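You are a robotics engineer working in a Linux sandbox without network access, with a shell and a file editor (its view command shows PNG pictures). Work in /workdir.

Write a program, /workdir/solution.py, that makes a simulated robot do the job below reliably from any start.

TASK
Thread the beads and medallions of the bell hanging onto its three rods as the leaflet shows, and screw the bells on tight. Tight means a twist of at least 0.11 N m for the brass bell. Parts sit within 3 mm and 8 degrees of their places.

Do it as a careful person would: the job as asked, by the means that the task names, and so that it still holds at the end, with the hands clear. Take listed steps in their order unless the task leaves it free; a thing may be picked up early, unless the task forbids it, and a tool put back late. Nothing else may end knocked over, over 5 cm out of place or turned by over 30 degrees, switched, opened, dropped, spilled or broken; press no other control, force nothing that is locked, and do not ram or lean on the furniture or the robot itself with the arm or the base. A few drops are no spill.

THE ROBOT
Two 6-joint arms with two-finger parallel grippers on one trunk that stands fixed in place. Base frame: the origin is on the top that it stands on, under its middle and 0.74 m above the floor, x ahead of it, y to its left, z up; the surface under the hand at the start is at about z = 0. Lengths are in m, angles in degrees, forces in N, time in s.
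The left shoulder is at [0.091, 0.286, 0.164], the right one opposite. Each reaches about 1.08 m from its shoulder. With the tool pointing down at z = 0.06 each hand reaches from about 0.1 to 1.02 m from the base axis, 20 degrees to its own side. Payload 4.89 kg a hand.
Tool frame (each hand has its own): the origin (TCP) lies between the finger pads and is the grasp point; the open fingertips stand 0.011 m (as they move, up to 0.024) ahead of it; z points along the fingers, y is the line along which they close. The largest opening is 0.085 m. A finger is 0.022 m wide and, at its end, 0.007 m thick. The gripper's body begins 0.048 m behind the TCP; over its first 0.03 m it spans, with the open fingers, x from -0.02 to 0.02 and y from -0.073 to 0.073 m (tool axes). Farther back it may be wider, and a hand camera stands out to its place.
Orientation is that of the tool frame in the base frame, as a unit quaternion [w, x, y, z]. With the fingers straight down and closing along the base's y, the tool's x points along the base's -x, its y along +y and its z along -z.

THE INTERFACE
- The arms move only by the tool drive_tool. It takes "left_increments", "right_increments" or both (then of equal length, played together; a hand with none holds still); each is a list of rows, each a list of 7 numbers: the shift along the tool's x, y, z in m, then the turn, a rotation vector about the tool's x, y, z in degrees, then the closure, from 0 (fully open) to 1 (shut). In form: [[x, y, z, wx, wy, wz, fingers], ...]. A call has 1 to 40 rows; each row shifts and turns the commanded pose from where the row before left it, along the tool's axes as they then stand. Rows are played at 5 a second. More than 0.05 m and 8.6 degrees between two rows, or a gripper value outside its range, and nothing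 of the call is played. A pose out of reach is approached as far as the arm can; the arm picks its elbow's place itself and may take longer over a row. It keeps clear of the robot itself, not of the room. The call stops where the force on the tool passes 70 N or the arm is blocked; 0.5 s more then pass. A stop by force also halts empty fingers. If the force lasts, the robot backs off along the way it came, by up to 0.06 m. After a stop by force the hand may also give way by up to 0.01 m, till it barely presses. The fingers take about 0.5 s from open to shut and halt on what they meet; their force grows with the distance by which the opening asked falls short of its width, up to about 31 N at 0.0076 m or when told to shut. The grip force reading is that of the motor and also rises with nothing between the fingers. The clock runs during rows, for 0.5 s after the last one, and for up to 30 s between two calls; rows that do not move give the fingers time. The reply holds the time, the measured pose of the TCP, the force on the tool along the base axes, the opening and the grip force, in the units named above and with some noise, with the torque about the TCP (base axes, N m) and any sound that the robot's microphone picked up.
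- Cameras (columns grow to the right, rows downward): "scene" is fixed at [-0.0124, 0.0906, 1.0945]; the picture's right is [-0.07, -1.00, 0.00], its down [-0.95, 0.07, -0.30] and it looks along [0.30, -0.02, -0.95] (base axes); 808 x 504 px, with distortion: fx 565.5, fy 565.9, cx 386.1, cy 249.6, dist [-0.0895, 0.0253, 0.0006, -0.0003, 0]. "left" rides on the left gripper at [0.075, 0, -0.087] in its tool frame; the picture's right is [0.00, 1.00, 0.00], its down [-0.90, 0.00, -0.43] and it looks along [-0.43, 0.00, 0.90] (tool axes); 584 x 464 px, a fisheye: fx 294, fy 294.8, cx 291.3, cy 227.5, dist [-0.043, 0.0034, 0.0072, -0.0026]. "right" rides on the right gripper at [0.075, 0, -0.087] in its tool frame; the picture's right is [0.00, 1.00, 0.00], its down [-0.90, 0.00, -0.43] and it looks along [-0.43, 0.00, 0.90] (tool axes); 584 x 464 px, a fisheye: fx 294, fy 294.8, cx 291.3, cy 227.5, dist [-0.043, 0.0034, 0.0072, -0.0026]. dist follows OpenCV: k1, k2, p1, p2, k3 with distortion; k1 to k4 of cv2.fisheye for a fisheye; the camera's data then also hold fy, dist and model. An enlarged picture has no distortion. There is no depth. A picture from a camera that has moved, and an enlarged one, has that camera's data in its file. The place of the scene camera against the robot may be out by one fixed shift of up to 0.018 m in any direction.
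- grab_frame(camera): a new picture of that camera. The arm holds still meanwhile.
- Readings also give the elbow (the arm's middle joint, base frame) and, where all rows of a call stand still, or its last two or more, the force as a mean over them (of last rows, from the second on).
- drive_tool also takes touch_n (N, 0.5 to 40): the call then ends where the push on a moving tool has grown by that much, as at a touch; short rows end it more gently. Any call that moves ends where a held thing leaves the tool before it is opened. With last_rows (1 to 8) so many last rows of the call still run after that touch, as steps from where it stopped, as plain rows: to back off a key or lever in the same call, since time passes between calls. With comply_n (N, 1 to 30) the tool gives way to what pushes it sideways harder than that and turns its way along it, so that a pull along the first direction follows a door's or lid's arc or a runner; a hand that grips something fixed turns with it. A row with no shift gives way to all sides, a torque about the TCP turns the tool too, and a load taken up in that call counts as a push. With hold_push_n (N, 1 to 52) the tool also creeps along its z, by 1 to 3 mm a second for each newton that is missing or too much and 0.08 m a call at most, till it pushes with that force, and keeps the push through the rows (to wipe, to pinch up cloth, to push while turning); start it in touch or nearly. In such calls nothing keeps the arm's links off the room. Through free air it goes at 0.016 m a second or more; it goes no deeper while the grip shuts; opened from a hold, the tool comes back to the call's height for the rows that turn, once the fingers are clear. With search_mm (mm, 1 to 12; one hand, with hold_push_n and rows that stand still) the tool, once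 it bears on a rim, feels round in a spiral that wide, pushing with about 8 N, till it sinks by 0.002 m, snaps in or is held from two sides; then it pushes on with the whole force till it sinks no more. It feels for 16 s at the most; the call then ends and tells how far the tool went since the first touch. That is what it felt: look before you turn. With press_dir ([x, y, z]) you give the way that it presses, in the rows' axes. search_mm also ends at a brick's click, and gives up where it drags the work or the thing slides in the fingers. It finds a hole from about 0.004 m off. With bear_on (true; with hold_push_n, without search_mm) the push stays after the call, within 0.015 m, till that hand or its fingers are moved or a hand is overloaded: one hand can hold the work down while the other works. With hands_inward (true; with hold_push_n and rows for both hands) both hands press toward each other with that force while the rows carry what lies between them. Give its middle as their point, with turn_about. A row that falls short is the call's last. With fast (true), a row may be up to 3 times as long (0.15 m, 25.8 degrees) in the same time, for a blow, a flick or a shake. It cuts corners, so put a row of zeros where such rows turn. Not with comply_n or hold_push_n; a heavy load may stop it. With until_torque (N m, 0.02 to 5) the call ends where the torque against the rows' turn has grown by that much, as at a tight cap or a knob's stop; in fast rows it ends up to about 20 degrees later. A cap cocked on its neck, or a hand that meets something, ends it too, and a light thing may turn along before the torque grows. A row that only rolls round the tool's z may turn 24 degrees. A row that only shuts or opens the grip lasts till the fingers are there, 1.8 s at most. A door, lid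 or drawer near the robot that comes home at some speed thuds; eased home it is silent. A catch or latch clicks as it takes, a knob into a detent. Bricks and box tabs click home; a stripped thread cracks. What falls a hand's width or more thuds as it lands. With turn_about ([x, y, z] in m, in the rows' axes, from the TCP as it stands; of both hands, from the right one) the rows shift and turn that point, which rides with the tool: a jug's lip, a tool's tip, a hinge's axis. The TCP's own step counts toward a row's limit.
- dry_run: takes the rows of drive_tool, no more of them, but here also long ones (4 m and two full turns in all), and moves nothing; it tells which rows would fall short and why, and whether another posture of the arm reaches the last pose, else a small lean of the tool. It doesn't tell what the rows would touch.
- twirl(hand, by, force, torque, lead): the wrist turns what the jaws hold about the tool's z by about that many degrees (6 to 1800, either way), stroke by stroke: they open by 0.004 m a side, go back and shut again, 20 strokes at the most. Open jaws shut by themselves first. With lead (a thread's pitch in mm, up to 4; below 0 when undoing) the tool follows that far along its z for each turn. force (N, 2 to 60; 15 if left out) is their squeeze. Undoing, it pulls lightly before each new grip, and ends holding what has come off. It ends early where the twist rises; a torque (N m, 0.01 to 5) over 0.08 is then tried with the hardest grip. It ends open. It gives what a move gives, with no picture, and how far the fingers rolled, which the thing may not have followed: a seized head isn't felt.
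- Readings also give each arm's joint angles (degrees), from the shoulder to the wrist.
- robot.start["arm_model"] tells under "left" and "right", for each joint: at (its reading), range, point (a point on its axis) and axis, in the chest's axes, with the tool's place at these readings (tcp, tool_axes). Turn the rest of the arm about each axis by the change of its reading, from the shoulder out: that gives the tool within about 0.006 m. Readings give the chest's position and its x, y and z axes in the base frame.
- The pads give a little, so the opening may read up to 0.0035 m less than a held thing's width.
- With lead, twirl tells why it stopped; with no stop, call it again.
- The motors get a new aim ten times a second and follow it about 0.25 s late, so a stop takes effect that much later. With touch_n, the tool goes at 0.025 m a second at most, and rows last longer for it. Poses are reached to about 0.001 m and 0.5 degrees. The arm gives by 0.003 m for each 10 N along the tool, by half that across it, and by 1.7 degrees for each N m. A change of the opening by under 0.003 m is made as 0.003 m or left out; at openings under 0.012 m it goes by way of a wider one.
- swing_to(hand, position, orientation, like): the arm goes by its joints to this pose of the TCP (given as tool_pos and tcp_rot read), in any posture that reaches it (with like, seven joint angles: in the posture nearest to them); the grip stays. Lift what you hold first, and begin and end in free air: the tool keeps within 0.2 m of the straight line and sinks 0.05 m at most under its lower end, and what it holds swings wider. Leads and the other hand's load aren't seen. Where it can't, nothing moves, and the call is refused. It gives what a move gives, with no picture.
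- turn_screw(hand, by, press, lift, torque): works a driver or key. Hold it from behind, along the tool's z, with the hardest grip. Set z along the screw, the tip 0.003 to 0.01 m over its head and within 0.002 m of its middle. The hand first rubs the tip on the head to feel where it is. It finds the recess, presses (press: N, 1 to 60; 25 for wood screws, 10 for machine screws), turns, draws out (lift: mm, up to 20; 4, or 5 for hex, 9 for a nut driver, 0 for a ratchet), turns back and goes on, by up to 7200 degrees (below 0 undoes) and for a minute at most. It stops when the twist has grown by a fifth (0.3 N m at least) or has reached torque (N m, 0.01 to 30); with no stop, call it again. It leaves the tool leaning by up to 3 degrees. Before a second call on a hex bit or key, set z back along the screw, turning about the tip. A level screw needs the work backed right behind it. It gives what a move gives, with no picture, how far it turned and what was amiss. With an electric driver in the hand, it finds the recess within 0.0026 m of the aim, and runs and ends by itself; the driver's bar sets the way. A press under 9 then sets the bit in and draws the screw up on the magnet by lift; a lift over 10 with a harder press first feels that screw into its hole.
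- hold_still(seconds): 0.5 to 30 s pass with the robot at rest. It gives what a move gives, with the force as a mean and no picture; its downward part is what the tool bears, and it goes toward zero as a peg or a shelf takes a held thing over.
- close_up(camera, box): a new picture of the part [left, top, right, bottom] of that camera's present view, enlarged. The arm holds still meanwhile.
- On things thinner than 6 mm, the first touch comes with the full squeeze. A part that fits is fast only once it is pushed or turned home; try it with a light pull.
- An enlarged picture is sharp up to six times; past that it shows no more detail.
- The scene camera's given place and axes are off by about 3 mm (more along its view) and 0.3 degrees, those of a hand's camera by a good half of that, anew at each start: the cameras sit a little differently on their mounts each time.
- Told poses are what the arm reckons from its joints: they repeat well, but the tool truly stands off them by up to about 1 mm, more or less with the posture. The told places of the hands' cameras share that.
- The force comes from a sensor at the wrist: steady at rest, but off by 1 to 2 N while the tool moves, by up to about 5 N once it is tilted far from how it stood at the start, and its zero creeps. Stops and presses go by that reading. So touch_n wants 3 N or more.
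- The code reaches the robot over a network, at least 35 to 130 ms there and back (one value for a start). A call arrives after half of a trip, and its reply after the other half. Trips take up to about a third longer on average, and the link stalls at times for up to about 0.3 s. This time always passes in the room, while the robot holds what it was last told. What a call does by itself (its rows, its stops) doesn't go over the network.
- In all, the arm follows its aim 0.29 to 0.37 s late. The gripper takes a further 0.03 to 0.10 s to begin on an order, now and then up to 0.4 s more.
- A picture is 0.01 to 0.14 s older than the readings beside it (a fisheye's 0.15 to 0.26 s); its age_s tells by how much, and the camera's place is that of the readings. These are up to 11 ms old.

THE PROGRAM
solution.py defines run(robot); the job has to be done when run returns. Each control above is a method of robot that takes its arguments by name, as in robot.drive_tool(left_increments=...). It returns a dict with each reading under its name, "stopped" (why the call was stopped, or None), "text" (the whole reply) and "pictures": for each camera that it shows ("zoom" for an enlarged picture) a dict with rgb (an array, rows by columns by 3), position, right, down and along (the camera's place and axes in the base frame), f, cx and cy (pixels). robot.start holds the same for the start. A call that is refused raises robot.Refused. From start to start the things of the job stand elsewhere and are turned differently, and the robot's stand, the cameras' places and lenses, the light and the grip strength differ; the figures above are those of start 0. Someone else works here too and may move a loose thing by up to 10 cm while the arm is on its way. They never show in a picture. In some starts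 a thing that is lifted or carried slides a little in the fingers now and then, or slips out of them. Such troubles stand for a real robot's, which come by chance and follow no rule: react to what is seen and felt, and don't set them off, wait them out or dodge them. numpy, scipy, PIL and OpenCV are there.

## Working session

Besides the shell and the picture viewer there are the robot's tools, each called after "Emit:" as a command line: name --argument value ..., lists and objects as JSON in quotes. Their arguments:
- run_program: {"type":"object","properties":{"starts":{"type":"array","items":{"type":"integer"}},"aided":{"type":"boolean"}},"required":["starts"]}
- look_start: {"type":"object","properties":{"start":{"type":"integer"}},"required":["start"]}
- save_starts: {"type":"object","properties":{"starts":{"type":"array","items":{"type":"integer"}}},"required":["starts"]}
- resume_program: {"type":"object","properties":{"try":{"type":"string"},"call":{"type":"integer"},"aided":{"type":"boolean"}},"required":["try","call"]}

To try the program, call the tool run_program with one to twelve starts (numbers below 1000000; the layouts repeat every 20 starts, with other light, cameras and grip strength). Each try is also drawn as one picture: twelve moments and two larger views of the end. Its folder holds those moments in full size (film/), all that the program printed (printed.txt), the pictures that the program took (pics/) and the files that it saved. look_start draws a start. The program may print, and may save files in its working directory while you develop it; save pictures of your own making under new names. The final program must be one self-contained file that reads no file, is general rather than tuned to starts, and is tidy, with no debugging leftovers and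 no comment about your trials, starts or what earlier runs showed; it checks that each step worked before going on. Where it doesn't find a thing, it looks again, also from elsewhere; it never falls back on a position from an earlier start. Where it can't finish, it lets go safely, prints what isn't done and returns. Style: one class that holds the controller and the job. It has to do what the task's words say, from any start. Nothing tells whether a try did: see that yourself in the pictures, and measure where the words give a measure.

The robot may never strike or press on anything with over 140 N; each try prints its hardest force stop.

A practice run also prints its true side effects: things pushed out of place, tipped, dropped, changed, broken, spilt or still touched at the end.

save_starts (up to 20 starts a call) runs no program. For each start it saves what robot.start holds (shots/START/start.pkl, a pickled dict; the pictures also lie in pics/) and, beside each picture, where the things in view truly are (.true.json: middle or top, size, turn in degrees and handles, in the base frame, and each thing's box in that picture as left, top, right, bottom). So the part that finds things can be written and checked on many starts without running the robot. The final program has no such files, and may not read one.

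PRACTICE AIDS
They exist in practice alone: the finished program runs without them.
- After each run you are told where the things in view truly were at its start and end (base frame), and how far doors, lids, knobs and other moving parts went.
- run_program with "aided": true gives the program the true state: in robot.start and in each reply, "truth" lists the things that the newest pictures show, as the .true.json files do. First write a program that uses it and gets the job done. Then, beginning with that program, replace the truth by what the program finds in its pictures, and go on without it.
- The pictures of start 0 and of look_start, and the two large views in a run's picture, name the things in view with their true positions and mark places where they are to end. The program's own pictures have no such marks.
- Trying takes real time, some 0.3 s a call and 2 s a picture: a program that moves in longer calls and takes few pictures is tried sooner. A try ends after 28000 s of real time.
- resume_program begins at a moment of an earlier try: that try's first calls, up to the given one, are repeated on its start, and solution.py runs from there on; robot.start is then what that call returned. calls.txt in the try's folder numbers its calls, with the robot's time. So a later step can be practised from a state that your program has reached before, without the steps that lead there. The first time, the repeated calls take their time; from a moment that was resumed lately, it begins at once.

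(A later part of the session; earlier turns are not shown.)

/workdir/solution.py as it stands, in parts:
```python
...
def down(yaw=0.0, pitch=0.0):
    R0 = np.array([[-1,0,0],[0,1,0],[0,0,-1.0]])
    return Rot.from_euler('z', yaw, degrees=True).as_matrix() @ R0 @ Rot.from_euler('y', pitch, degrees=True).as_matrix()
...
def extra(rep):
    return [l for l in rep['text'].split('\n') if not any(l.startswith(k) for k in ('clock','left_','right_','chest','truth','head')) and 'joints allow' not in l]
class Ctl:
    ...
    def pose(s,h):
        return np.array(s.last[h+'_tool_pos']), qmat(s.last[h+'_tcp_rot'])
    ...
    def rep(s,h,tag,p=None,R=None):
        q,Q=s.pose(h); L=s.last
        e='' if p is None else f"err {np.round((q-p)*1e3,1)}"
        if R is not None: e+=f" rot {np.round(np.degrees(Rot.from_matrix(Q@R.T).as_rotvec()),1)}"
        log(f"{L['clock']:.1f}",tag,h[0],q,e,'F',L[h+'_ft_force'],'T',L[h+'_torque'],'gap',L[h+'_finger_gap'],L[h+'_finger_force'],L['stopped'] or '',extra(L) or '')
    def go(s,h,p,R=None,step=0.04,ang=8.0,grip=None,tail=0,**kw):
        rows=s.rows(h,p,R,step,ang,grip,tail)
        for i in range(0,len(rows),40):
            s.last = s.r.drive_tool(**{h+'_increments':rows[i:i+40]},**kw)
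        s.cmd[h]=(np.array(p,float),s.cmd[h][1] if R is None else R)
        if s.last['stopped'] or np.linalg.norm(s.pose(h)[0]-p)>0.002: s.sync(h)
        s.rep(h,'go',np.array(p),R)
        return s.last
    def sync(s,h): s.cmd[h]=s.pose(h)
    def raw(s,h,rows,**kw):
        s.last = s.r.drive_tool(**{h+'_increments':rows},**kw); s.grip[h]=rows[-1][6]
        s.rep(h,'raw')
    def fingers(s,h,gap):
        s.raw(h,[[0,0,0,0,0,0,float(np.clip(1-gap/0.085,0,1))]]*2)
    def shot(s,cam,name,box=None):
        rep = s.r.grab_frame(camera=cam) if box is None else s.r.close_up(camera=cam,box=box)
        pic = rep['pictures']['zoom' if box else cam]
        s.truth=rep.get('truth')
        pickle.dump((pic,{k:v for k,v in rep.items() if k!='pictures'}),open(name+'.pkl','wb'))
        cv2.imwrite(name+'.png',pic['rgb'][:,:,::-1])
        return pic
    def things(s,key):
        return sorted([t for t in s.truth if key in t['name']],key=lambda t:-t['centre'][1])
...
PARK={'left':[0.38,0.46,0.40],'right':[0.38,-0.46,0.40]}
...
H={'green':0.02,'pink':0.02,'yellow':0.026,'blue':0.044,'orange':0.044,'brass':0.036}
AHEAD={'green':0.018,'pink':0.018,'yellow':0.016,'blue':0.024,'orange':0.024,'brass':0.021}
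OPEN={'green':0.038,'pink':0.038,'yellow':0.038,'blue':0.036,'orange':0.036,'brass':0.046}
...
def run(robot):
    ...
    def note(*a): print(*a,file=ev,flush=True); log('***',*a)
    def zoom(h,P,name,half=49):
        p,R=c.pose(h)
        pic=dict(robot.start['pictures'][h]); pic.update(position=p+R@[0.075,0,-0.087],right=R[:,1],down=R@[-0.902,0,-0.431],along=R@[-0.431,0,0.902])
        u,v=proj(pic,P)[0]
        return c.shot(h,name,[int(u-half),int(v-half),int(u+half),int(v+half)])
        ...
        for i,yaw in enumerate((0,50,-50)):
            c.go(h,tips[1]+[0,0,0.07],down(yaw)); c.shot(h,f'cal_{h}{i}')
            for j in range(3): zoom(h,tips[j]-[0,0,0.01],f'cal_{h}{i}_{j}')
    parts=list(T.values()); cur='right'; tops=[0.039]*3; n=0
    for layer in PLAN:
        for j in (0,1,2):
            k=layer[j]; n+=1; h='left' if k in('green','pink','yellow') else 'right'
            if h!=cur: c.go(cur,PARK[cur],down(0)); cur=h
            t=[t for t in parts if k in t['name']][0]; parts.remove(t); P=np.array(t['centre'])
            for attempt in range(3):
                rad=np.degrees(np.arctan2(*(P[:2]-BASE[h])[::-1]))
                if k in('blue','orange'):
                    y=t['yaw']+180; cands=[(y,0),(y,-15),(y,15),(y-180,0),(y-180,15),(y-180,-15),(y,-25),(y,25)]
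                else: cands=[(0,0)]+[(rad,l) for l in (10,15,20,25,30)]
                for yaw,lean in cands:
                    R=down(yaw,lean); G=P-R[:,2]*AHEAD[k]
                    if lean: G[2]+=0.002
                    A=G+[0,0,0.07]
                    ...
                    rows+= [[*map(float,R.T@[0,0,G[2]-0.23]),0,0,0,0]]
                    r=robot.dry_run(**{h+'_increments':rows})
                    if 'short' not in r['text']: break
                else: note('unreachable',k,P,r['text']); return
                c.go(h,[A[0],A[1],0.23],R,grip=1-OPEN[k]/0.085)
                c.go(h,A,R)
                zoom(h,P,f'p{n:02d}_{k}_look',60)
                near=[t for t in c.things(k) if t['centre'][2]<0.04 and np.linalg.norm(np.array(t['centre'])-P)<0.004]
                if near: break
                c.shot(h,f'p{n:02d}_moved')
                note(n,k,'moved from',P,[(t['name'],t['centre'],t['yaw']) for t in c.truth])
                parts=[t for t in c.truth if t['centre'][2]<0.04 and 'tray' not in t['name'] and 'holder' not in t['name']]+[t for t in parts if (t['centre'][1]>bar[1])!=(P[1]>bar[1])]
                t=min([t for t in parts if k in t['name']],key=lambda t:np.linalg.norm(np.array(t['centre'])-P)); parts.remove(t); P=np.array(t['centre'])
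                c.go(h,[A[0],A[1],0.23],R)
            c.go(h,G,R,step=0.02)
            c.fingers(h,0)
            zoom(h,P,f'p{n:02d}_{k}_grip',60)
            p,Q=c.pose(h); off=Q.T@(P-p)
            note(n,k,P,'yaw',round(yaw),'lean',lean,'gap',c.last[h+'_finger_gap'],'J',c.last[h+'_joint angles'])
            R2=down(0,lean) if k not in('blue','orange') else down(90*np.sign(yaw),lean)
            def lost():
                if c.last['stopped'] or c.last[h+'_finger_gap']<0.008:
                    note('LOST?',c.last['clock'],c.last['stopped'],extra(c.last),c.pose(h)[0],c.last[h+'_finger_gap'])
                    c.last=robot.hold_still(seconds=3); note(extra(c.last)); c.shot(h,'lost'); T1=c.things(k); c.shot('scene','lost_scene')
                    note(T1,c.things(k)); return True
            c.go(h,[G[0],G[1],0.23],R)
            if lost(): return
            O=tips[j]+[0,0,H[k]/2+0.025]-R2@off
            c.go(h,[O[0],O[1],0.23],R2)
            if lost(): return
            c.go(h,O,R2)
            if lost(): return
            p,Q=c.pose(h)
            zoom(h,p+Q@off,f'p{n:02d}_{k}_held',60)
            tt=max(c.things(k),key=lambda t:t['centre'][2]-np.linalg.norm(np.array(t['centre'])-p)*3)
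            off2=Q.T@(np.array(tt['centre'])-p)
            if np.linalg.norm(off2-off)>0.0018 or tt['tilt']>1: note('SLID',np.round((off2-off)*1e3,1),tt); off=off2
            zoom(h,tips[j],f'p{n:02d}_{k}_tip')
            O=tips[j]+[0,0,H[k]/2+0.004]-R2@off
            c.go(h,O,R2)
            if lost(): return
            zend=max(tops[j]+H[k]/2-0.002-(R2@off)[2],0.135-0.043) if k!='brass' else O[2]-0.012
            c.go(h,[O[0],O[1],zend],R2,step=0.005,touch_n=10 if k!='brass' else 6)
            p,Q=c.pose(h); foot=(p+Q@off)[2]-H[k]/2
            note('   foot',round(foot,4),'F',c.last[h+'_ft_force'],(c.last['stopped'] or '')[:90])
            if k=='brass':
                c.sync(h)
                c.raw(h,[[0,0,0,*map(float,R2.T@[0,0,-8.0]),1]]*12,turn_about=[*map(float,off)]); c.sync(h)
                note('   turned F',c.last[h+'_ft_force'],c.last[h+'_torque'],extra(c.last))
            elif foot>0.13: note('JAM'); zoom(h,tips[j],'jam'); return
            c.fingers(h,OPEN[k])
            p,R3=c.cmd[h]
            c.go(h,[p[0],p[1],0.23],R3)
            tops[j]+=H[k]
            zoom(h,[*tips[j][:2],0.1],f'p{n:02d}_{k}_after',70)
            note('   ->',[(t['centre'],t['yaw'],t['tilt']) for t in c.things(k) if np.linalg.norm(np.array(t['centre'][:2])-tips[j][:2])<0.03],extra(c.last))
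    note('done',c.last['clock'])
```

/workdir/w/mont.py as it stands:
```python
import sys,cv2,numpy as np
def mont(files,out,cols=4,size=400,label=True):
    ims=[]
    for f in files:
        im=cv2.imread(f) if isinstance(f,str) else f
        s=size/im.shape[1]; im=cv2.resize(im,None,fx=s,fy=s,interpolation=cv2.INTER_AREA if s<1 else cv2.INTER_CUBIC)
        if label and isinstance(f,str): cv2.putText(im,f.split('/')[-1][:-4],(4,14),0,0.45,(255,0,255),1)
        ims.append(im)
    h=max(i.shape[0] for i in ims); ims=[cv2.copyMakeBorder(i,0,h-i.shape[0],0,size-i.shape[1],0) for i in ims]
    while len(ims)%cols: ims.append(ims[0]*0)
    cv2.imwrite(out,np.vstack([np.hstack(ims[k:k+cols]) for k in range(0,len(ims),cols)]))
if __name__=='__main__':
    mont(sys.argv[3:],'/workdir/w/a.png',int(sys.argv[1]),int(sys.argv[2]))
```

View /workdir/w/a.png

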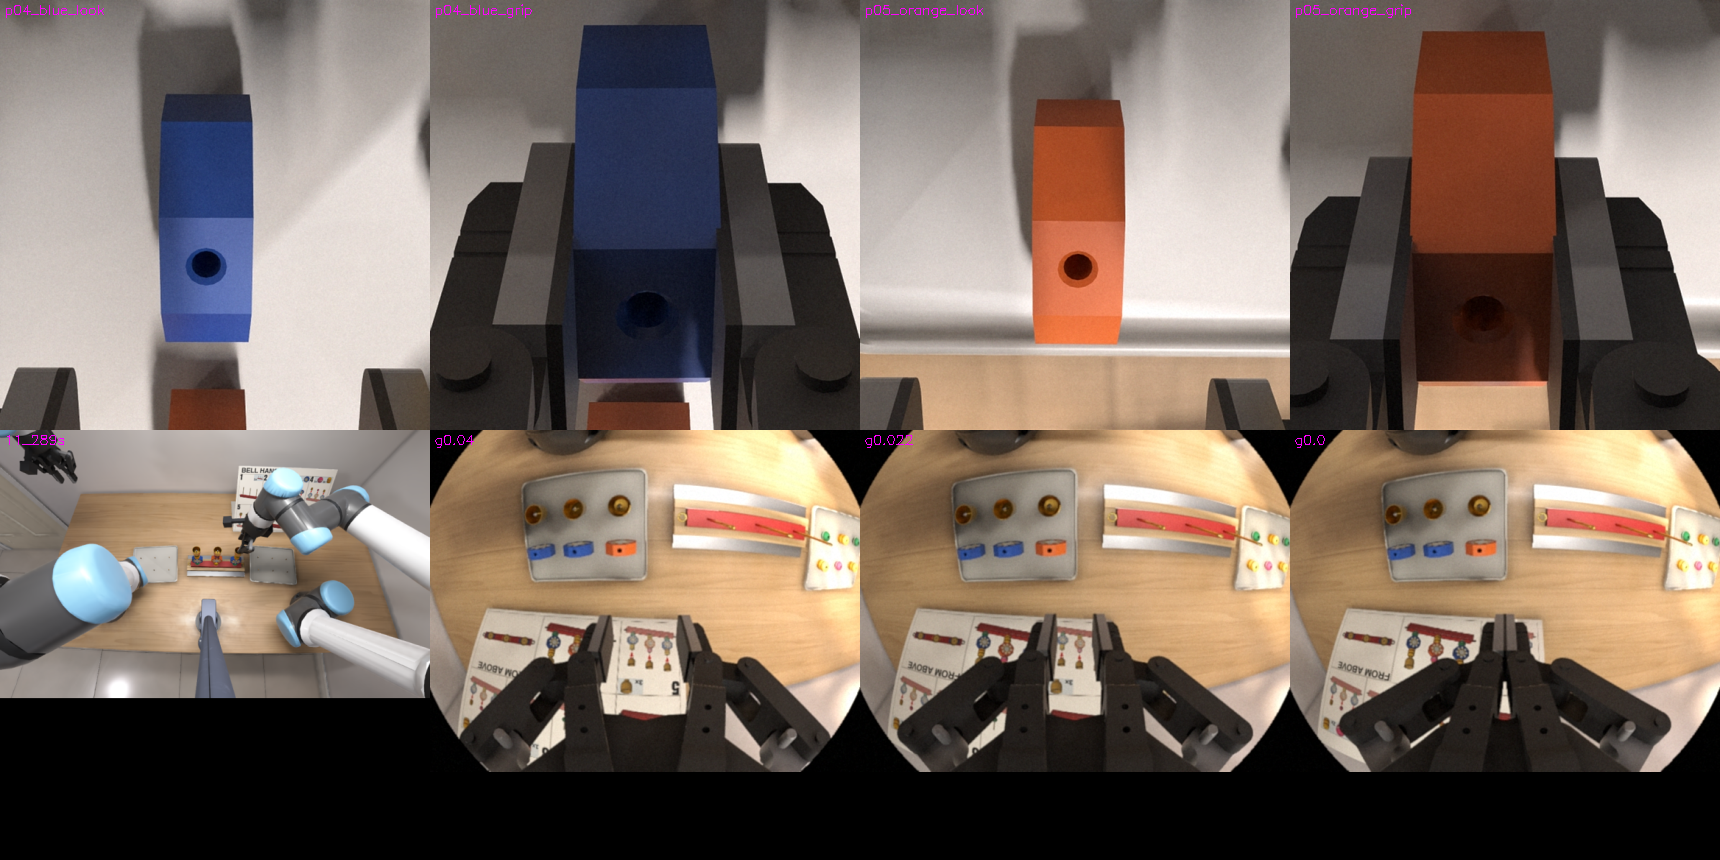

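```bash
cd /workdir; cp solution.py w/explore1.py; python3 - <<'EOF'
s=open('solution.py').read()
s=s.replace("""        if s.last['stopped'] or np.linalg.norm(s.pose(h)[0]-p)>0.002: s.sync(h)
""","""        q,Q=s.pose(h)
        if np.linalg.norm(q-p)>0.003: s.sync(h)
        elif not s.last['stopped']:
            P0,R0=s.cmd[h]
            s.cmd[h]=(P0+0.4*(q-P0),Rot.from_rotvec(0.4*Rot.from_matrix(Q@R0.T).as_rotvec()).as_matrix()@R0)
        else: s.sync(h)
""")
s=s.replace("""            c.fingers(h,0)
            zoom(h,P,f'p{n:02d}_{k}_grip',60)""","""            W={'blue':0.016,'orange':0.016,'brass':0.031}.get(k,0.0225)
            c.raw(h,[[0,0,0,0,0,0,1-g/0.085] for g in (W+0.008,W+0.004,W,W-0.004)]+[[0,0,0,0,0,0,1]])
            zoom(h,P,f'p{n:02d}_{k}_grip',60)""")
a=s.index("            def lost():"); b=s.index("    note('done'")
s=s[:a]+"""            def lost():
                if c.last['stopped'] or c.last[h+'_finger_gap']<0.008:
                    note('LOST?',c.last['clock'],c.last['stopped'],extra(c.last),c.pose(h)[0],c.last[h+'_finger_gap'])
                    c.last=robot.hold_still(seconds=3); note(extra(c.last)); c.sync(h); c.shot(h,f'lost{n}'); T1=c.things(k)
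                    c.go(h,c.pose(h)[0]*[1,1,0]+[0,0,0.3],down(0),grip=0.0); c.shot(h,f'lost{n}b'); T1+=c.things(k)
                    c.go(h,PARK[h],down(0)); c.shot('scene',f'lost{n}_scene'); T1+=c.things(k)
                    note({(tuple(t['centre']),t['tilt'],t['yaw']) for t in T1}); return True
            c.go(h,[G[0],G[1],0.23],R)
            if lost(): continue
            O=tips[j]+[0,0,H[k]/2+0.03]-R2@off
            c.go(h,[O[0],O[1],0.23],R2)
            if lost(): continue
            c.go(h,O,R2)
            if lost(): continue
            p,Q=c.pose(h)
            zoom(h,p+Q@off,f'p{n:02d}_{k}_held',60)
            tt=max(c.things(k),key=lambda t:t['centre'][2]-np.linalg.norm(np.array(t['centre'])-p)*3)
            off2=Q.T@(np.array(tt['centre'])-p)
            if np.linalg.norm(off2-off)>0.0025 or tt['tilt']>2: note('SLID',np.round((off2-off)*1e3,1),tt['tilt'],tt['yaw'])
            off=off2
            zoom(h,tips[j],f'p{n:02d}_{k}_tip')
            O=tips[j]+[0,0,H[k]/2+0.004]-R2@off
            c.go(h,O,R2)
            if lost(): continue
            zend=max(tops[j]+H[k]/2-0.001-(R2@off)[2],0.135-0.043) if k!='brass' else O[2]-0.012
            for tr in range(2):
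                c.go(h,[O[0],O[1],zend],R2,step=0.005,touch_n=12 if k!='brass' else 6)
                p,Q=c.pose(h); foot=(p+Q@off)[2]-H[k]/2
                note('   foot',round(foot,4),'F',c.last[h+'_ft_force'],(c.last['stopped'] or '')[:70])
                if foot<0.1335: break
            if k=='brass':
                c.sync(h)
                c.raw(h,[[0,0,0,*map(float,R2.T@[0,0,-8.0]),1]]*12,turn_about=[*map(float,off)]); c.sync(h)
                note('   turned F',c.last[h+'_ft_force'],c.last[h+'_torque'],extra(c.last))
            elif foot>0.13: note('JAM'); zoom(h,tips[j],f'jam{n}')
            c.fingers(h,OPEN[k])
            p,R3=c.cmd[h]
            c.go(h,[p[0],p[1],0.23],R3)
            tops[j]+=H[k]
            zoom(h,[*tips[j][:2],0.1],f'p{n:02d}_{k}_after',70)
            note('   ->',[(t['centre'],t['yaw'],t['tilt']) for t in c.things(k) if np.linalg.norm(np.array(t['centre'][:2])-tips[j][:2])<0.03],extra(c.last))
"""+s[b:]
s=s.replace("P=np.array(t['centre'])\n            for attempt","P=np.array(t['centre'])\n            for attempt")
s=s.replace("if near: break","if near: P=np.array(near[0]['centre']); G=P-R[:,2]*AHEAD[k]+[0,0,0.002*bool(lean)]; break")
s=s.replace("    note('done'","    c.go(h,[0.33,-0.33,0.23],down(0)); c.go(h,[0.36,-0.35,0.12],down(0)); c.shot(h,'pegs'); c.go(h,PARK[h],down(0))\n    note('done'")
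open('solution.py','w').write(s)
EOF
python3 -m py_compile solution.py
```

```text
(no output)
```

Emit:
run_program --starts '[1,2,4,5,7,9,10,11]' --aided true

```text
start 1: the program ran to its end; ended at 295 s after 259 calls; force stops 0; side effects: none; picture: runs/010_start1/film.png
truly, at the start (base frame, m): green round bead middle [0.268, 0.158, 0.015], turned -87.0 degrees; blue mirror medallion middle [0.334, -0.449, 0.027], turned -93.0 degrees; yellow barrel bead middle [0.33, 0.162, 0.018], turned -87.0 degrees; yellow barrel bead middle [0.271, 0.093, 0.018], turned -87.0 degrees; orange mirror medallion middle [0.337, -0.383, 0.027], turned -93.0 degrees; pink round bead middle [0.333, 0.096, 0.015], turned -87.0 degrees; green round bead middle [0.275, 0.027, 0.015], turned -87.0 degrees; blue mirror medallion middle [0.33, -0.515, 0.027], turned -93.0 degrees; yellow barrel bead middle [0.337, 0.03, 0.018], turned -87.0 degrees; brass bell middle [0.275, -0.38, 0.024], turned -93.0 degrees; brass bell middle [0.272, -0.446, 0.024], turned -93.0 degrees; brass bell middle [0.269, -0.512, 0.024], turned -93.0 degrees; bead tray middle [0.302, 0.094, 0.007], turned -87.0 degrees
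truly, at the end (base frame, m): green round bead middle [0.296, -0.101, 0.049], turned -83.0 degrees; blue mirror medallion middle [0.295, -0.1, 0.081], turned -90.0 degrees; yellow barrel bead middle [0.296, -0.18, 0.052], turned -85.0 degrees; yellow barrel bead middle [0.295, -0.1, 0.116], turned -87.0 degrees; orange mirror medallion middle [0.295, -0.181, 0.087], turned -90.0 degrees; pink round bead middle [0.295, -0.181, 0.119], turned -86.0 degrees; green round bead middle [0.296, -0.26, 0.049], turned -81.0 degrees; blue mirror medallion middle [0.296, -0.26, 0.081], turned -90.0 degrees; yellow barrel bead middle [0.296, -0.26, 0.116], turned -86.0 degrees; brass bell middle [0.296, -0.1, 0.149], turned 160.0 degrees; brass bell middle [0.296, -0.18, 0.149], turned 178.0 degrees; brass bell middle [0.296, -0.26, 0.149], turned -166.0 degrees; bell hanging leaflet middle [0.549, -0.41, 0.133], turned -94.0 degrees; bell tray middle [0.303, -0.447, 0.007], turned -93.0 degrees

start 2: the program ran to its end; ended at 296 s after 259 calls; force stops 0; side effects: none; picture: runs/010_start2/film.png
truly, at the start (base frame, m): green round bead middle [0.235, 0.249, 0.015], turned -87.0 degrees; blue mirror medallion middle [0.294, -0.356, 0.027], turned -93.0 degrees; yellow barrel bead middle [0.296, 0.252, 0.018], turned -87.0 degrees; yellow barrel bead middle [0.238, 0.183, 0.018], turned -87.0 degrees; orange mirror medallion middle [0.297, -0.29, 0.027], turned -93.0 degrees; pink round bead middle [0.3, 0.186, 0.015], turned -87.0 degrees; green round bead middle [0.241, 0.117, 0.015], turned -87.0 degrees; blue mirror medallion middle [0.291, -0.422, 0.027], turned -93.0 degrees; yellow barrel bead middle [0.303, 0.12, 0.018], turned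 -87.0 degrees; brass bell middle [0.235, -0.287, 0.024], turned -93.0 degrees; brass bell middle [0.232, -0.353, 0.024], turned -93.0 degrees; brass bell middle [0.229, -0.419, 0.024], turned -93.0 degrees; bell hanging leaflet middle [0.535, -0.346, 0.133], turned -83.0 degrees; hanger bar middle [0.245, -0.08, 0.076], turned -90.0 degrees
truly, at the end (base frame, m): green round bead middle [0.245, -0.001, 0.049], turned -84.0 degrees; blue mirror medallion middle [0.246, 0.0, 0.081], turned -90.0 degrees; yellow barrel bead middle [0.245, -0.08, 0.052], turned -87.0 degrees; yellow barrel bead middle [0.246, 0.0, 0.116], turned -87.0 degrees; orange mirror medallion middle [0.246, -0.08, 0.087], turned -94.0 degrees; pink round bead middle [0.245, -0.08, 0.119], turned -87.0 degrees; green round bead middle [0.245, -0.16, 0.049], turned -82.0 degrees; blue mirror medallion middle [0.245, -0.16, 0.081], turned -90.0 degrees; yellow barrel bead middle [0.245, -0.159, 0.116], turned -86.0 degrees; brass bell middle [0.245, 0.0, 0.149], turned 134.0 degrees; brass bell middle [0.245, -0.08, 0.149], turned 154.0 degrees; brass bell middle [0.245, -0.16, 0.149], turned 171.0 degrees; bell hanging leaflet middle [0.535, -0.346, 0.133], turned -83.0 degrees; bell tray middle [0.263, -0.354, 0.007], turned -93.0 degrees

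start 4: the program ran to its end; ended at 281 s after 257 calls; force stops 0; side effects: none; picture: runs/010_start4/film.png
truly, at the start (base frame, m): green round bead middle [0.281, 0.224, 0.015], turned -92.0 degrees; blue mirror medallion middle [0.35, -0.401, 0.027], turned -97.0 degrees; yellow barrel bead middle [0.343, 0.222, 0.018], turned -92.0 degrees; yellow barrel bead middle [0.279, 0.158, 0.018], turned -92.0 degrees; orange mirror medallion middle [0.358, -0.335, 0.027], turned -97.0 degrees; pink round bead middle [0.341, 0.156, 0.015], turned -92.0 degrees; green round bead middle [0.277, 0.092, 0.015], turned -92.0 degrees; blue mirror medallion middle [0.342, -0.466, 0.027], turned -97.0 degrees; yellow barrel bead middle [0.339, 0.09, 0.018], turned -92.0 degrees; brass bell middle [0.297, -0.328, 0.024], turned -97.0 degrees; brass bell middle [0.289, -0.393, 0.024], turned -97.0 degrees; brass bell middle [0.281, -0.459, 0.024], turned -97.0 degrees; bell hanging leaflet middle [0.569, -0.444, 0.133], turned -94.0 degrees
truly, at the end (base frame, m): green round bead middle [0.296, -0.05, 0.049], turned -94.0 degrees; blue mirror medallion middle [0.296, -0.05, 0.081], turned -90.0 degrees; yellow barrel bead middle [0.295, -0.13, 0.052], turned -92.0 degrees; yellow barrel bead middle [0.296, -0.05, 0.116], turned -92.0 degrees; orange mirror medallion middle [0.296, -0.13, 0.087], turned -90.0 degrees; pink round bead middle [0.296, -0.13, 0.119], turned -92.0 degrees; green round bead middle [0.296, -0.21, 0.049], turned -94.0 degrees; blue mirror medallion middle [0.295, -0.21, 0.081], turned -90.0 degrees; yellow barrel bead middle [0.296, -0.209, 0.116], turned -92.0 degrees; brass bell middle [0.296, -0.05, 0.149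], turned 165.0 degrees; brass bell middle [0.296, -0.13, 0.149], turned 159.0 degrees; brass bell middle [0.296, -0.21, 0.149], turned 179.0 degrees; bell hanging leaflet middle [0.569, -0.444, 0.133], turned -94.0 degrees; bell tray middle [0.319, -0.398, 0.007], turned -97.0 degrees

start 5: the program ran to its end; ended at 307 s after 257 calls; force stops 0; side effects: none; picture: runs/010_start5/film.png
truly, at the start (base frame, m): green round bead middle [0.291, 0.267, 0.015], turned -95.0 degrees; blue mirror medallion middle [0.341, -0.35, 0.027], turned -90.0 degrees; yellow barrel bead middle [0.353, 0.261, 0.018], turned -95.0 degrees; yellow barrel bead middle [0.285, 0.201, 0.018], turned -95.0 degrees; orange mirror medallion middle [0.341, -0.284, 0.027], turned -90.0 degrees; pink round bead middle [0.347, 0.196, 0.015], turned -95.0 degrees; green round bead middle [0.279, 0.135, 0.015], turned -95.0 degrees; blue mirror medallion middle [0.341, -0.416, 0.027], turned -90.0 degrees; yellow barrel bead middle [0.341, 0.13, 0.018], turned -95.0 degrees; brass bell middle [0.279, -0.284, 0.024], turned -90.0 degrees; brass bell middle [0.279, -0.35, 0.024], turned -90.0 degrees; brass bell middle [0.279, -0.416, 0.024], turned -90.0 degrees; bell hanging leaflet middle [0.598, -0.356, 0.133], turned -94.0 degrees; hanger bar middle [0.295, -0.08, 0.076], turned -90.0 degrees; bead bar holder middle [0.295, -0.08, 0.014], turned -90.0 degrees; bead tray middle [0.316, 0.198, 0.007], turned -95.0 degrees
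truly, at the end (base frame, m): green round bead middle [0.296, 0.001, 0.049], turned -101.0 degrees; blue mirror medallion middle [0.295, 0.0, 0.081], turned -90.0 degrees; yellow barrel bead middle [0.296, -0.08, 0.052], turned -99.0 degrees; yellow barrel bead middle [0.296, 0.0, 0.116], turned -95.0 degrees; orange mirror medallion middle [0.296, -0.08, 0.087], turned -90.0 degrees; pink round bead middle [0.296, -0.08, 0.119], turned -95.0 degrees; green round bead middle [0.295, -0.16, 0.049], turned -100.0 degrees; blue mirror medallion middle [0.296, -0.16, 0.081], turned -90.0 degrees; yellow barrel bead middle [0.296, -0.16, 0.116], turned -95.0 degrees; brass bell middle [0.295, 0.0, 0.149], turned 174.0 degrees; brass bell middle [0.295, -0.08, 0.149], turned 157.0 degrees; brass bell middle [0.295, -0.16, 0.149], turned 173.0 degrees; bell hanging leaflet middle [0.598, -0.356, 0.133], turned -94.0 degrees; bell tray middle [0.31, -0.35, 0.007], turned -90.0 degrees

start 7: the program ran to its end; ended at 303 s after 257 calls; force stops 0; side effects: none; picture: runs/010_start7/film.png
truly, at the start (base frame, m): green round bead middle [0.272, 0.207, 0.015], turned -85.0 degrees; blue mirror medallion middle [0.341, -0.411, 0.027], turned -102.0 degrees; yellow barrel bead middle [0.334, 0.213, 0.018], turned -85.0 degrees; yellow barrel bead middle [0.278, 0.142, 0.018], turned -85.0 degrees; orange mirror medallion middle [0.354, -0.347, 0.027], turned -102.0 degrees; pink round bead middle [0.34, 0.147, 0.015], turned -85.0 degrees; green round bead middle [0.284, 0.076, 0.015], turned -85.0 degrees; blue mirror medallion middle [0.327, -0.476, 0.027], turned -102.0 degrees; yellow barrel bead middle [0.346, 0.082, 0.018], turned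 -85.0 degrees; brass bell middle [0.293, -0.334, 0.024], turned -102.0 degrees; brass bell middle [0.28, -0.399, 0.024], turned -102.0 degrees; brass bell middle [0.267, -0.464, 0.024], turned -102.0 degrees; bell hanging leaflet middle [0.542, -0.429, 0.133], turned -90.0 degrees; bell tray middle [0.31, -0.405, 0.007], turned -102.0 degrees; hanger bar middle [0.295, -0.13, 0.076], turned -90.0 degrees; bead bar holder middle [0.295, -0.13, 0.014], turned -90.0 degrees
truly, at the end (base frame, m): green round bead middle [0.296, -0.05, 0.049], turned -78.0 degrees; blue mirror medallion middle [0.296, -0.05, 0.081], turned -91.0 degrees; yellow barrel bead middle [0.295, -0.13, 0.052], turned -83.0 degrees; yellow barrel bead middle [0.296, -0.05, 0.116], turned -88.0 degrees; orange mirror medallion middle [0.295, -0.129, 0.087], turned -90.0 degrees; pink round bead middle [0.295, -0.129, 0.119], turned -85.0 degrees; green round bead middle [0.295, -0.21, 0.049], turned -81.0 degrees; blue mirror medallion middle [0.295, -0.209, 0.081], turned -91.0 degrees; yellow barrel bead middle [0.295, -0.209, 0.116], turned -85.0 degrees; brass bell middle [0.295, -0.05, 0.149], turned 161.0 degrees; brass bell middle [0.295, -0.13, 0.149], turned 157.0 degrees; brass bell middle [0.295, -0.21, 0.149], turned 174.0 degrees; bell hanging leaflet middle [0.542, -0.429, 0.133], turned -90.0 degrees; bell tray middle [0.31, -0.405, 0.007], turned -102.0 degrees

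start 9: the program ran to its end; ended at 307 s after 256 calls; force stops 0; side effects: none; picture: runs/010_start9/film.png
truly, at the start (base frame, m): green round bead middle [0.276, 0.245, 0.015], turned -91.0 degrees; blue mirror medallion middle [0.348, -0.341, 0.027], turned -88.0 degrees; yellow barrel bead middle [0.338, 0.244, 0.018], turned -91.0 degrees; yellow barrel bead middle [0.275, 0.179, 0.018], turned -91.0 degrees; orange mirror medallion middle [0.346, -0.275, 0.027], turned -88.0 degrees; pink round bead middle [0.337, 0.178, 0.015], turned -91.0 degrees; green round bead middle [0.274, 0.113, 0.015], turned -91.0 degrees; blue mirror medallion middle [0.351, -0.406, 0.027], turned -88.0 degrees; yellow barrel bead middle [0.336, 0.112, 0.018], turned -91.0 degrees; brass bell middle [0.284, -0.277, 0.024], turned -88.0 degrees; brass bell middle [0.286, -0.343, 0.024], turned -88.0 degrees; brass bell middle [0.289, -0.409, 0.024], turned -88.0 degrees; bell hanging leaflet middle [0.595, -0.36, 0.133], turned -97.0 degrees; hanger bar middle [0.295, -0.08, 0.076], turned -90.0 degrees; bead bar holder middle [0.295, -0.08, 0.014], turned -90.0 degrees; bell tray middle [0.317, -0.342, 0.007], turned -88.0 degrees
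truly, at the end (base frame, m): green round bead middle [0.295, 0.0, 0.049], turned -92.0 degrees; blue mirror medallion middle [0.295, 0.001, 0.081], turned -90.0 degrees; yellow barrel bead middle [0.296, -0.08, 0.052], turned -90.0 degrees; yellow barrel bead middle [0.295, 0.001, 0.116], turned -90.0 degrees; orange mirror medallion middle [0.296, -0.08, 0.087], turned -89.0 degrees; pink round bead middle [0.296, -0.08, 0.119], turned -91.0 degrees; green round bead middle [0.295, -0.16, 0.049], turned -91.0 degrees; blue mirror medallion middle [0.295, -0.16, 0.081], turned -90.0 degrees; yellow barrel bead middle [0.295, -0.16, 0.116], turned -88.0 degrees; brass bell middle [0.295, 0.0, 0.149], turned 177.0 degrees; brass bell middle [0.295, -0.08, 0.149], turned 176.0 degrees; brass bell middle [0.295, -0.16, 0.149], turned 173.0 degrees; bell hanging leaflet middle [0.595, -0.36, 0.133], turned -97.0 degrees; bell tray middle [0.317, -0.342, 0.007], turned -88.0 degrees

start 10: the program ran to its end; ended at 288 s after 257 calls; force stops 0; side effects: none; picture: runs/010_start10/film.png
truly, at the start (base frame, m): green round bead middle [0.267, 0.315, 0.015], turned -86.0 degrees; blue mirror medallion middle [0.335, -0.311, 0.027], turned -98.0 degrees; yellow barrel bead middle [0.328, 0.319, 0.018], turned -86.0 degrees; yellow barrel bead middle [0.271, 0.249, 0.018], turned -86.0 degrees; orange mirror medallion middle [0.344, -0.246, 0.027], turned -98.0 degrees; pink round bead middle [0.333, 0.253, 0.015], turned -86.0 degrees; green round bead middle [0.275, 0.183, 0.015], turned -86.0 degrees; blue mirror medallion middle [0.327, -0.376, 0.027], turned -98.0 degrees; yellow barrel bead middle [0.337, 0.187, 0.018], turned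 -86.0 degrees; brass bell middle [0.283, -0.237, 0.024], turned -98.0 degrees; brass bell middle [0.274, -0.303, 0.024], turned -98.0 degrees; brass bell middle [0.265, -0.368, 0.024], turned -98.0 degrees; bell hanging leaflet middle [0.566, -0.272, 0.133], turned -84.0 degrees; bead tray middle [0.302, 0.251, 0.007], turned -86.0 degrees; bell tray middle [0.305, -0.307, 0.007], turned -98.0 degrees
truly, at the end (base frame, m): green round bead middle [0.295, 0.049, 0.049], turned -67.0 degrees; blue mirror medallion middle [0.295, 0.049, 0.081], turned -91.0 degrees; yellow barrel bead middle [0.295, -0.03, 0.052], turned -85.0 degrees; yellow barrel bead middle [0.295, 0.049, 0.116], turned -86.0 degrees; orange mirror medallion middle [0.295, -0.03, 0.087], turned -90.0 degrees; pink round bead middle [0.295, -0.03, 0.119], turned -85.0 degrees; green round bead middle [0.294, -0.111, 0.049], turned -83.0 degrees; blue mirror medallion middle [0.294, -0.111, 0.081], turned -91.0 degrees; yellow barrel bead middle [0.294, -0.111, 0.116], turned -86.0 degrees; brass bell middle [0.295, 0.05, 0.149], turned 166.0 degrees; brass bell middle [0.295, -0.03, 0.149], turned 166.0 degrees; brass bell middle [0.295, -0.11, 0.15], turned 155.0 degrees; bell hanging leaflet middle [0.566, -0.272, 0.133], turned -84.0 degrees; bell tray middle [0.305, -0.307, 0.007], turned -98.0 degrees

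start 11: the program ran to its end; ended at 289 s after 255 calls; force stops 0; side effects: none; picture: runs/010_start11/film.png
truly, at the start (base frame, m): green round bead middle [0.273, 0.266, 0.015], turned -89.0 degrees; blue mirror medallion middle [0.35, -0.344, 0.027], turned -84.0 degrees; yellow barrel bead middle [0.335, 0.268, 0.018], turned -89.0 degrees; yellow barrel bead middle [0.274, 0.2, 0.018], turned -89.0 degrees; orange mirror medallion middle [0.343, -0.278, 0.027], turned -84.0 degrees; pink round bead middle [0.336, 0.202, 0.015], turned -89.0 degrees; green round bead middle [0.276, 0.134, 0.015], turned -89.0 degrees; blue mirror medallion middle [0.357, -0.41, 0.027], turned -84.0 degrees; yellow barrel bead middle [0.338, 0.136, 0.018], turned -89.0 degrees; brass bell middle [0.282, -0.285, 0.024], turned -84.0 degrees; brass bell middle [0.289, -0.351, 0.024], turned -84.0 degrees; brass bell middle [0.296, -0.416, 0.024], turned -84.0 degrees; bell hanging leaflet middle [0.578, -0.396, 0.133], turned -102.0 degrees; hanger bar middle [0.295, -0.08, 0.076], turned -90.0 degrees; bead bar holder middle [0.295, -0.08, 0.014], turned -90.0 degrees; bead tray middle [0.305, 0.201, 0.007], turned -89.0 degrees
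truly, at the end (base frame, m): green round bead middle [0.295, 0.0, 0.049], turned -88.0 degrees; blue mirror medallion middle [0.295, -0.001, 0.081], turned -90.0 degrees; yellow barrel bead middle [0.295, -0.08, 0.052], turned -87.0 degrees; yellow barrel bead middle [0.294, 0.0, 0.116], turned -89.0 degrees; orange mirror medallion middle [0.296, -0.08, 0.087], turned -90.0 degrees; pink round bead middle [0.296, -0.08, 0.119], turned -88.0 degrees; green round bead middle [0.295, -0.159, 0.049], turned -84.0 degrees; blue mirror medallion middle [0.296, -0.16, 0.081], turned -90.0 degrees; yellow barrel bead middle [0.296, -0.159, 0.116], turned -86.0 degrees; brass bell middle [0.295, 0.0, 0.149], turned -179.0 degrees; brass bell middle [0.295, -0.08, 0.149], turned -175.0 degrees; brass bell middle [0.295, -0.16, 0.149], turned -179.0 degrees; bell hanging leaflet middle [0.578, -0.396, 0.133], turned -102.0 degrees; bell tray middle [0.319, -0.347, 0.007], turned -84.0 degrees
```

```bash
cd /workdir; for d in runs/010*; do echo $d $(ls -l --time-style=full-iso $d/scene.png $d/events.txt | awk '{print $7}' | cut -c1-8); grep -E "LOST|SLID|JAM|moved|unreach|done|^\{|thud" $d/events.txt | cut -c1-420; grep -h "out of reach" $d/log.txt | cut -c1-300 | head -3; done
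```

```text
runs/010_start1 03:14:22 03:00:27
done 295.1
94.8 go l [ 0.2964 -0.2597  0.1013] err [0.1 0.2 9.3] rot [0.2 0.2 0. ] F [-0.1, -0.3, 0.2] T [0.04, -0.02, 0.04] gap 0.0224 31.8  ['left hand out of reach, approached as far as the arm can: row 15 (row 15: the arm would meet the other arm; short by 0.005 m and 0.0 degrees)']
runs/010_start10 03:13:26 03:00:01
done 287.9
runs/010_start11 03:13:33 03:00:19
SLID [-0.5  0.2  5.9] 0 -90.0
done 289.4
runs/010_start2 03:16:58 03:00:25
SLID [-0.1 -0.4  5.7] 0 -90.0
done 295.9
runs/010_start4 03:15:36 02:59:59
done 281.1
runs/010_start5 03:13:48 03:00:02
done 307.4
runs/010_start7 03:13:51 03:00:23
done 302.6
runs/010_start9 03:13:54 03:00:03
done 306.6
```

```bash
cd /workdir; grep -B1 -A2 SLID runs/010_start{2,11}/events.txt | cut -c1-200; grep -h "foot" runs/010*/events.txt | awk '{print $2}' | sort | uniq -c | awk '$2>0.125{printf "%s:%s ",$2,$1}'; echo; grep -h turned runs/010*/events.txt | cut -c1-60 | head -24 | paste - - ; grep -h "lean [1-9-]" runs/010*/events.txt | cut -d' ' -f2-12 | cut -c1-50| paste - - ; python3 w/mont.py 3 560 runs/010_start2/pegs.png runs/010_start1/cal_left0_1.png runs/010_start9/cal_right0_1.png
```

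```text
runs/010_start2/events.txt-5 orange [ 0.297 -0.29   0.027] yaw 87 lean 0 gap 0.0161 J [-1.2, -20.9, 0.0, 154.2, 133.4, 89.8, -88.4]
runs/010_start2/events.txt:SLID [-0.1 -0.4  5.7] 0 -90.0
runs/010_start2/events.txt-   foot 0.065 F [-0.4, 0.9, 4.1] 
runs/010_start2/events.txt-   -> [([0.245, -0.08, 0.087], -90.0, 0)] []
--
runs/010_start11/events.txt-4 blue [ 0.35  -0.344  0.027] yaw 96 lean 0 gap 0.0161 J [-12.1, -13.8, 0.0, 150.2, 136.1, 89.8, -108.0]
runs/010_start11/events.txt:SLID [-0.5  0.2  5.9] 0 -90.0
runs/010_start11/events.txt-   foot 0.0629 F [0.1, -0.2, 1.6] stopped in row 17 (right hand): the force on the tool changed by as mu
runs/010_start11/events.txt-   -> [([0.295, -0.001, 0.081], -90.0, 0)] []
0.131:1 0.1311:1 0.1312:1 0.1313:1 0.1314:3 0.1315:4 0.1316:2 0.1317:4 0.1318:3 0.1321:1 0.1323:1 0.1326:1 0.1328:1 
   turned F [0.7, -0.1, 0.9] [0.03, 0.16, 0.02] []	   turned F [1.0, 0.3, 0.0] [0.05, 0.19, 0.04] []
   turned F [-0.1, -0.6, 0.3] [0.11, 0.38, 0.05] []	   turned F [0.2, 0.6, 0.5] [-0.09, 0.07, 0.0] []
   turned F [0.0, 0.8, 0.7] [-0.11, 0.01, 0.01] []	   turned F [0.8, 0.9, 0.3] [-0.19, 0.05, -0.01] []
   turned F [0.2, 0.2, 0.5] [0.02, -0.04, 0.04] []	   turned F [0.8, -2.2, 0.9] [0.02, -0.04, 0.02] []
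   turned F [0.1, -0.7, 0.2] [0.04, -0.03, 0.03] []	   turned F [0.7, -0.8, -2.9] [0.05, 0.09, 0.03] []
   turned F [-1.4, -0.3, -0.2] [-0.01, 0.18, 0.02] []	   turned F [0.0, -0.3, -0.7] [-0.02, -0.02, 0.02] []
   turned F [-0.6, 0.2, -0.2] [-0.04, -0.02, 0.01] []	   turned F [0.3, -1.0, -1.2] [-0.02, 0.07, 0.0] []
   turned F [-0.2, 0.0, -0.8] [-0.02, 0.03, -0.01] []	   turned F [-0.6, 0.6, 0.9] [-0.07, 0.24, 0.01] []
   turned F [-0.1, 0.9, 0.0] [-0.16, 0.09, 0.02] []	   turned F [0.6, 0.6, -0.1] [-0.08, 0.14, 0.03] []
   turned F [-0.1, -2.0, -0.3] [0.15, -0.29, 0.03] []	   turned F [0.6, -0.8, -1.2] [0.11, 0.04, 0.04] []
   turned F [-0.1, -0.4, 0.0] [0.05, 0.01, 0.03] []	   turned F [-0.5, -2.1, 0.3] [0.07, 0.19, 0.02] []
   turned F [-0.2, 0.1, 0.5] [0.03, -0.01, 0.04] []	   turned F [0.8, -0.1, 0.6] [0.03, 0.13, 0.04] []
brass [ 0.275 -0.38   0.024] yaw 11 lean 10	brass [ 0.272 -0.446  0.024] yaw -7 lean 10 gap
brass [ 0.268 -0.512  0.024] yaw -24 lean 10 gap	green [0.267 0.315 0.015] yaw -27 lean 10 gap 0.02
brass [ 0.265 -0.368  0.024] yaw 14 lean 10 gap	brass [ 0.235 -0.287  0.024] yaw 37 lean 10 gap
brass [ 0.232 -0.353  0.024] yaw 21 lean 10 gap	brass [ 0.229 -0.419  0.024] yaw 0 lean 15 gap
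brass [ 0.289 -0.394  0.024] yaw 7 lean 10 gap	brass [ 0.281 -0.46   0.024] yaw -10 lean 10
brass [ 0.279 -0.35   0.024] yaw 18 lean 10	brass [ 0.279 -0.416  0.024] yaw 1 lean 10 gap
brass [ 0.28  -0.399  0.024] yaw 5 lean 10	brass [ 0.267 -0.464  0.024] yaw -12 lean 10 gap
brass [ 0.289 -0.409  0.024] yaw 3 lean 10 gap	
```

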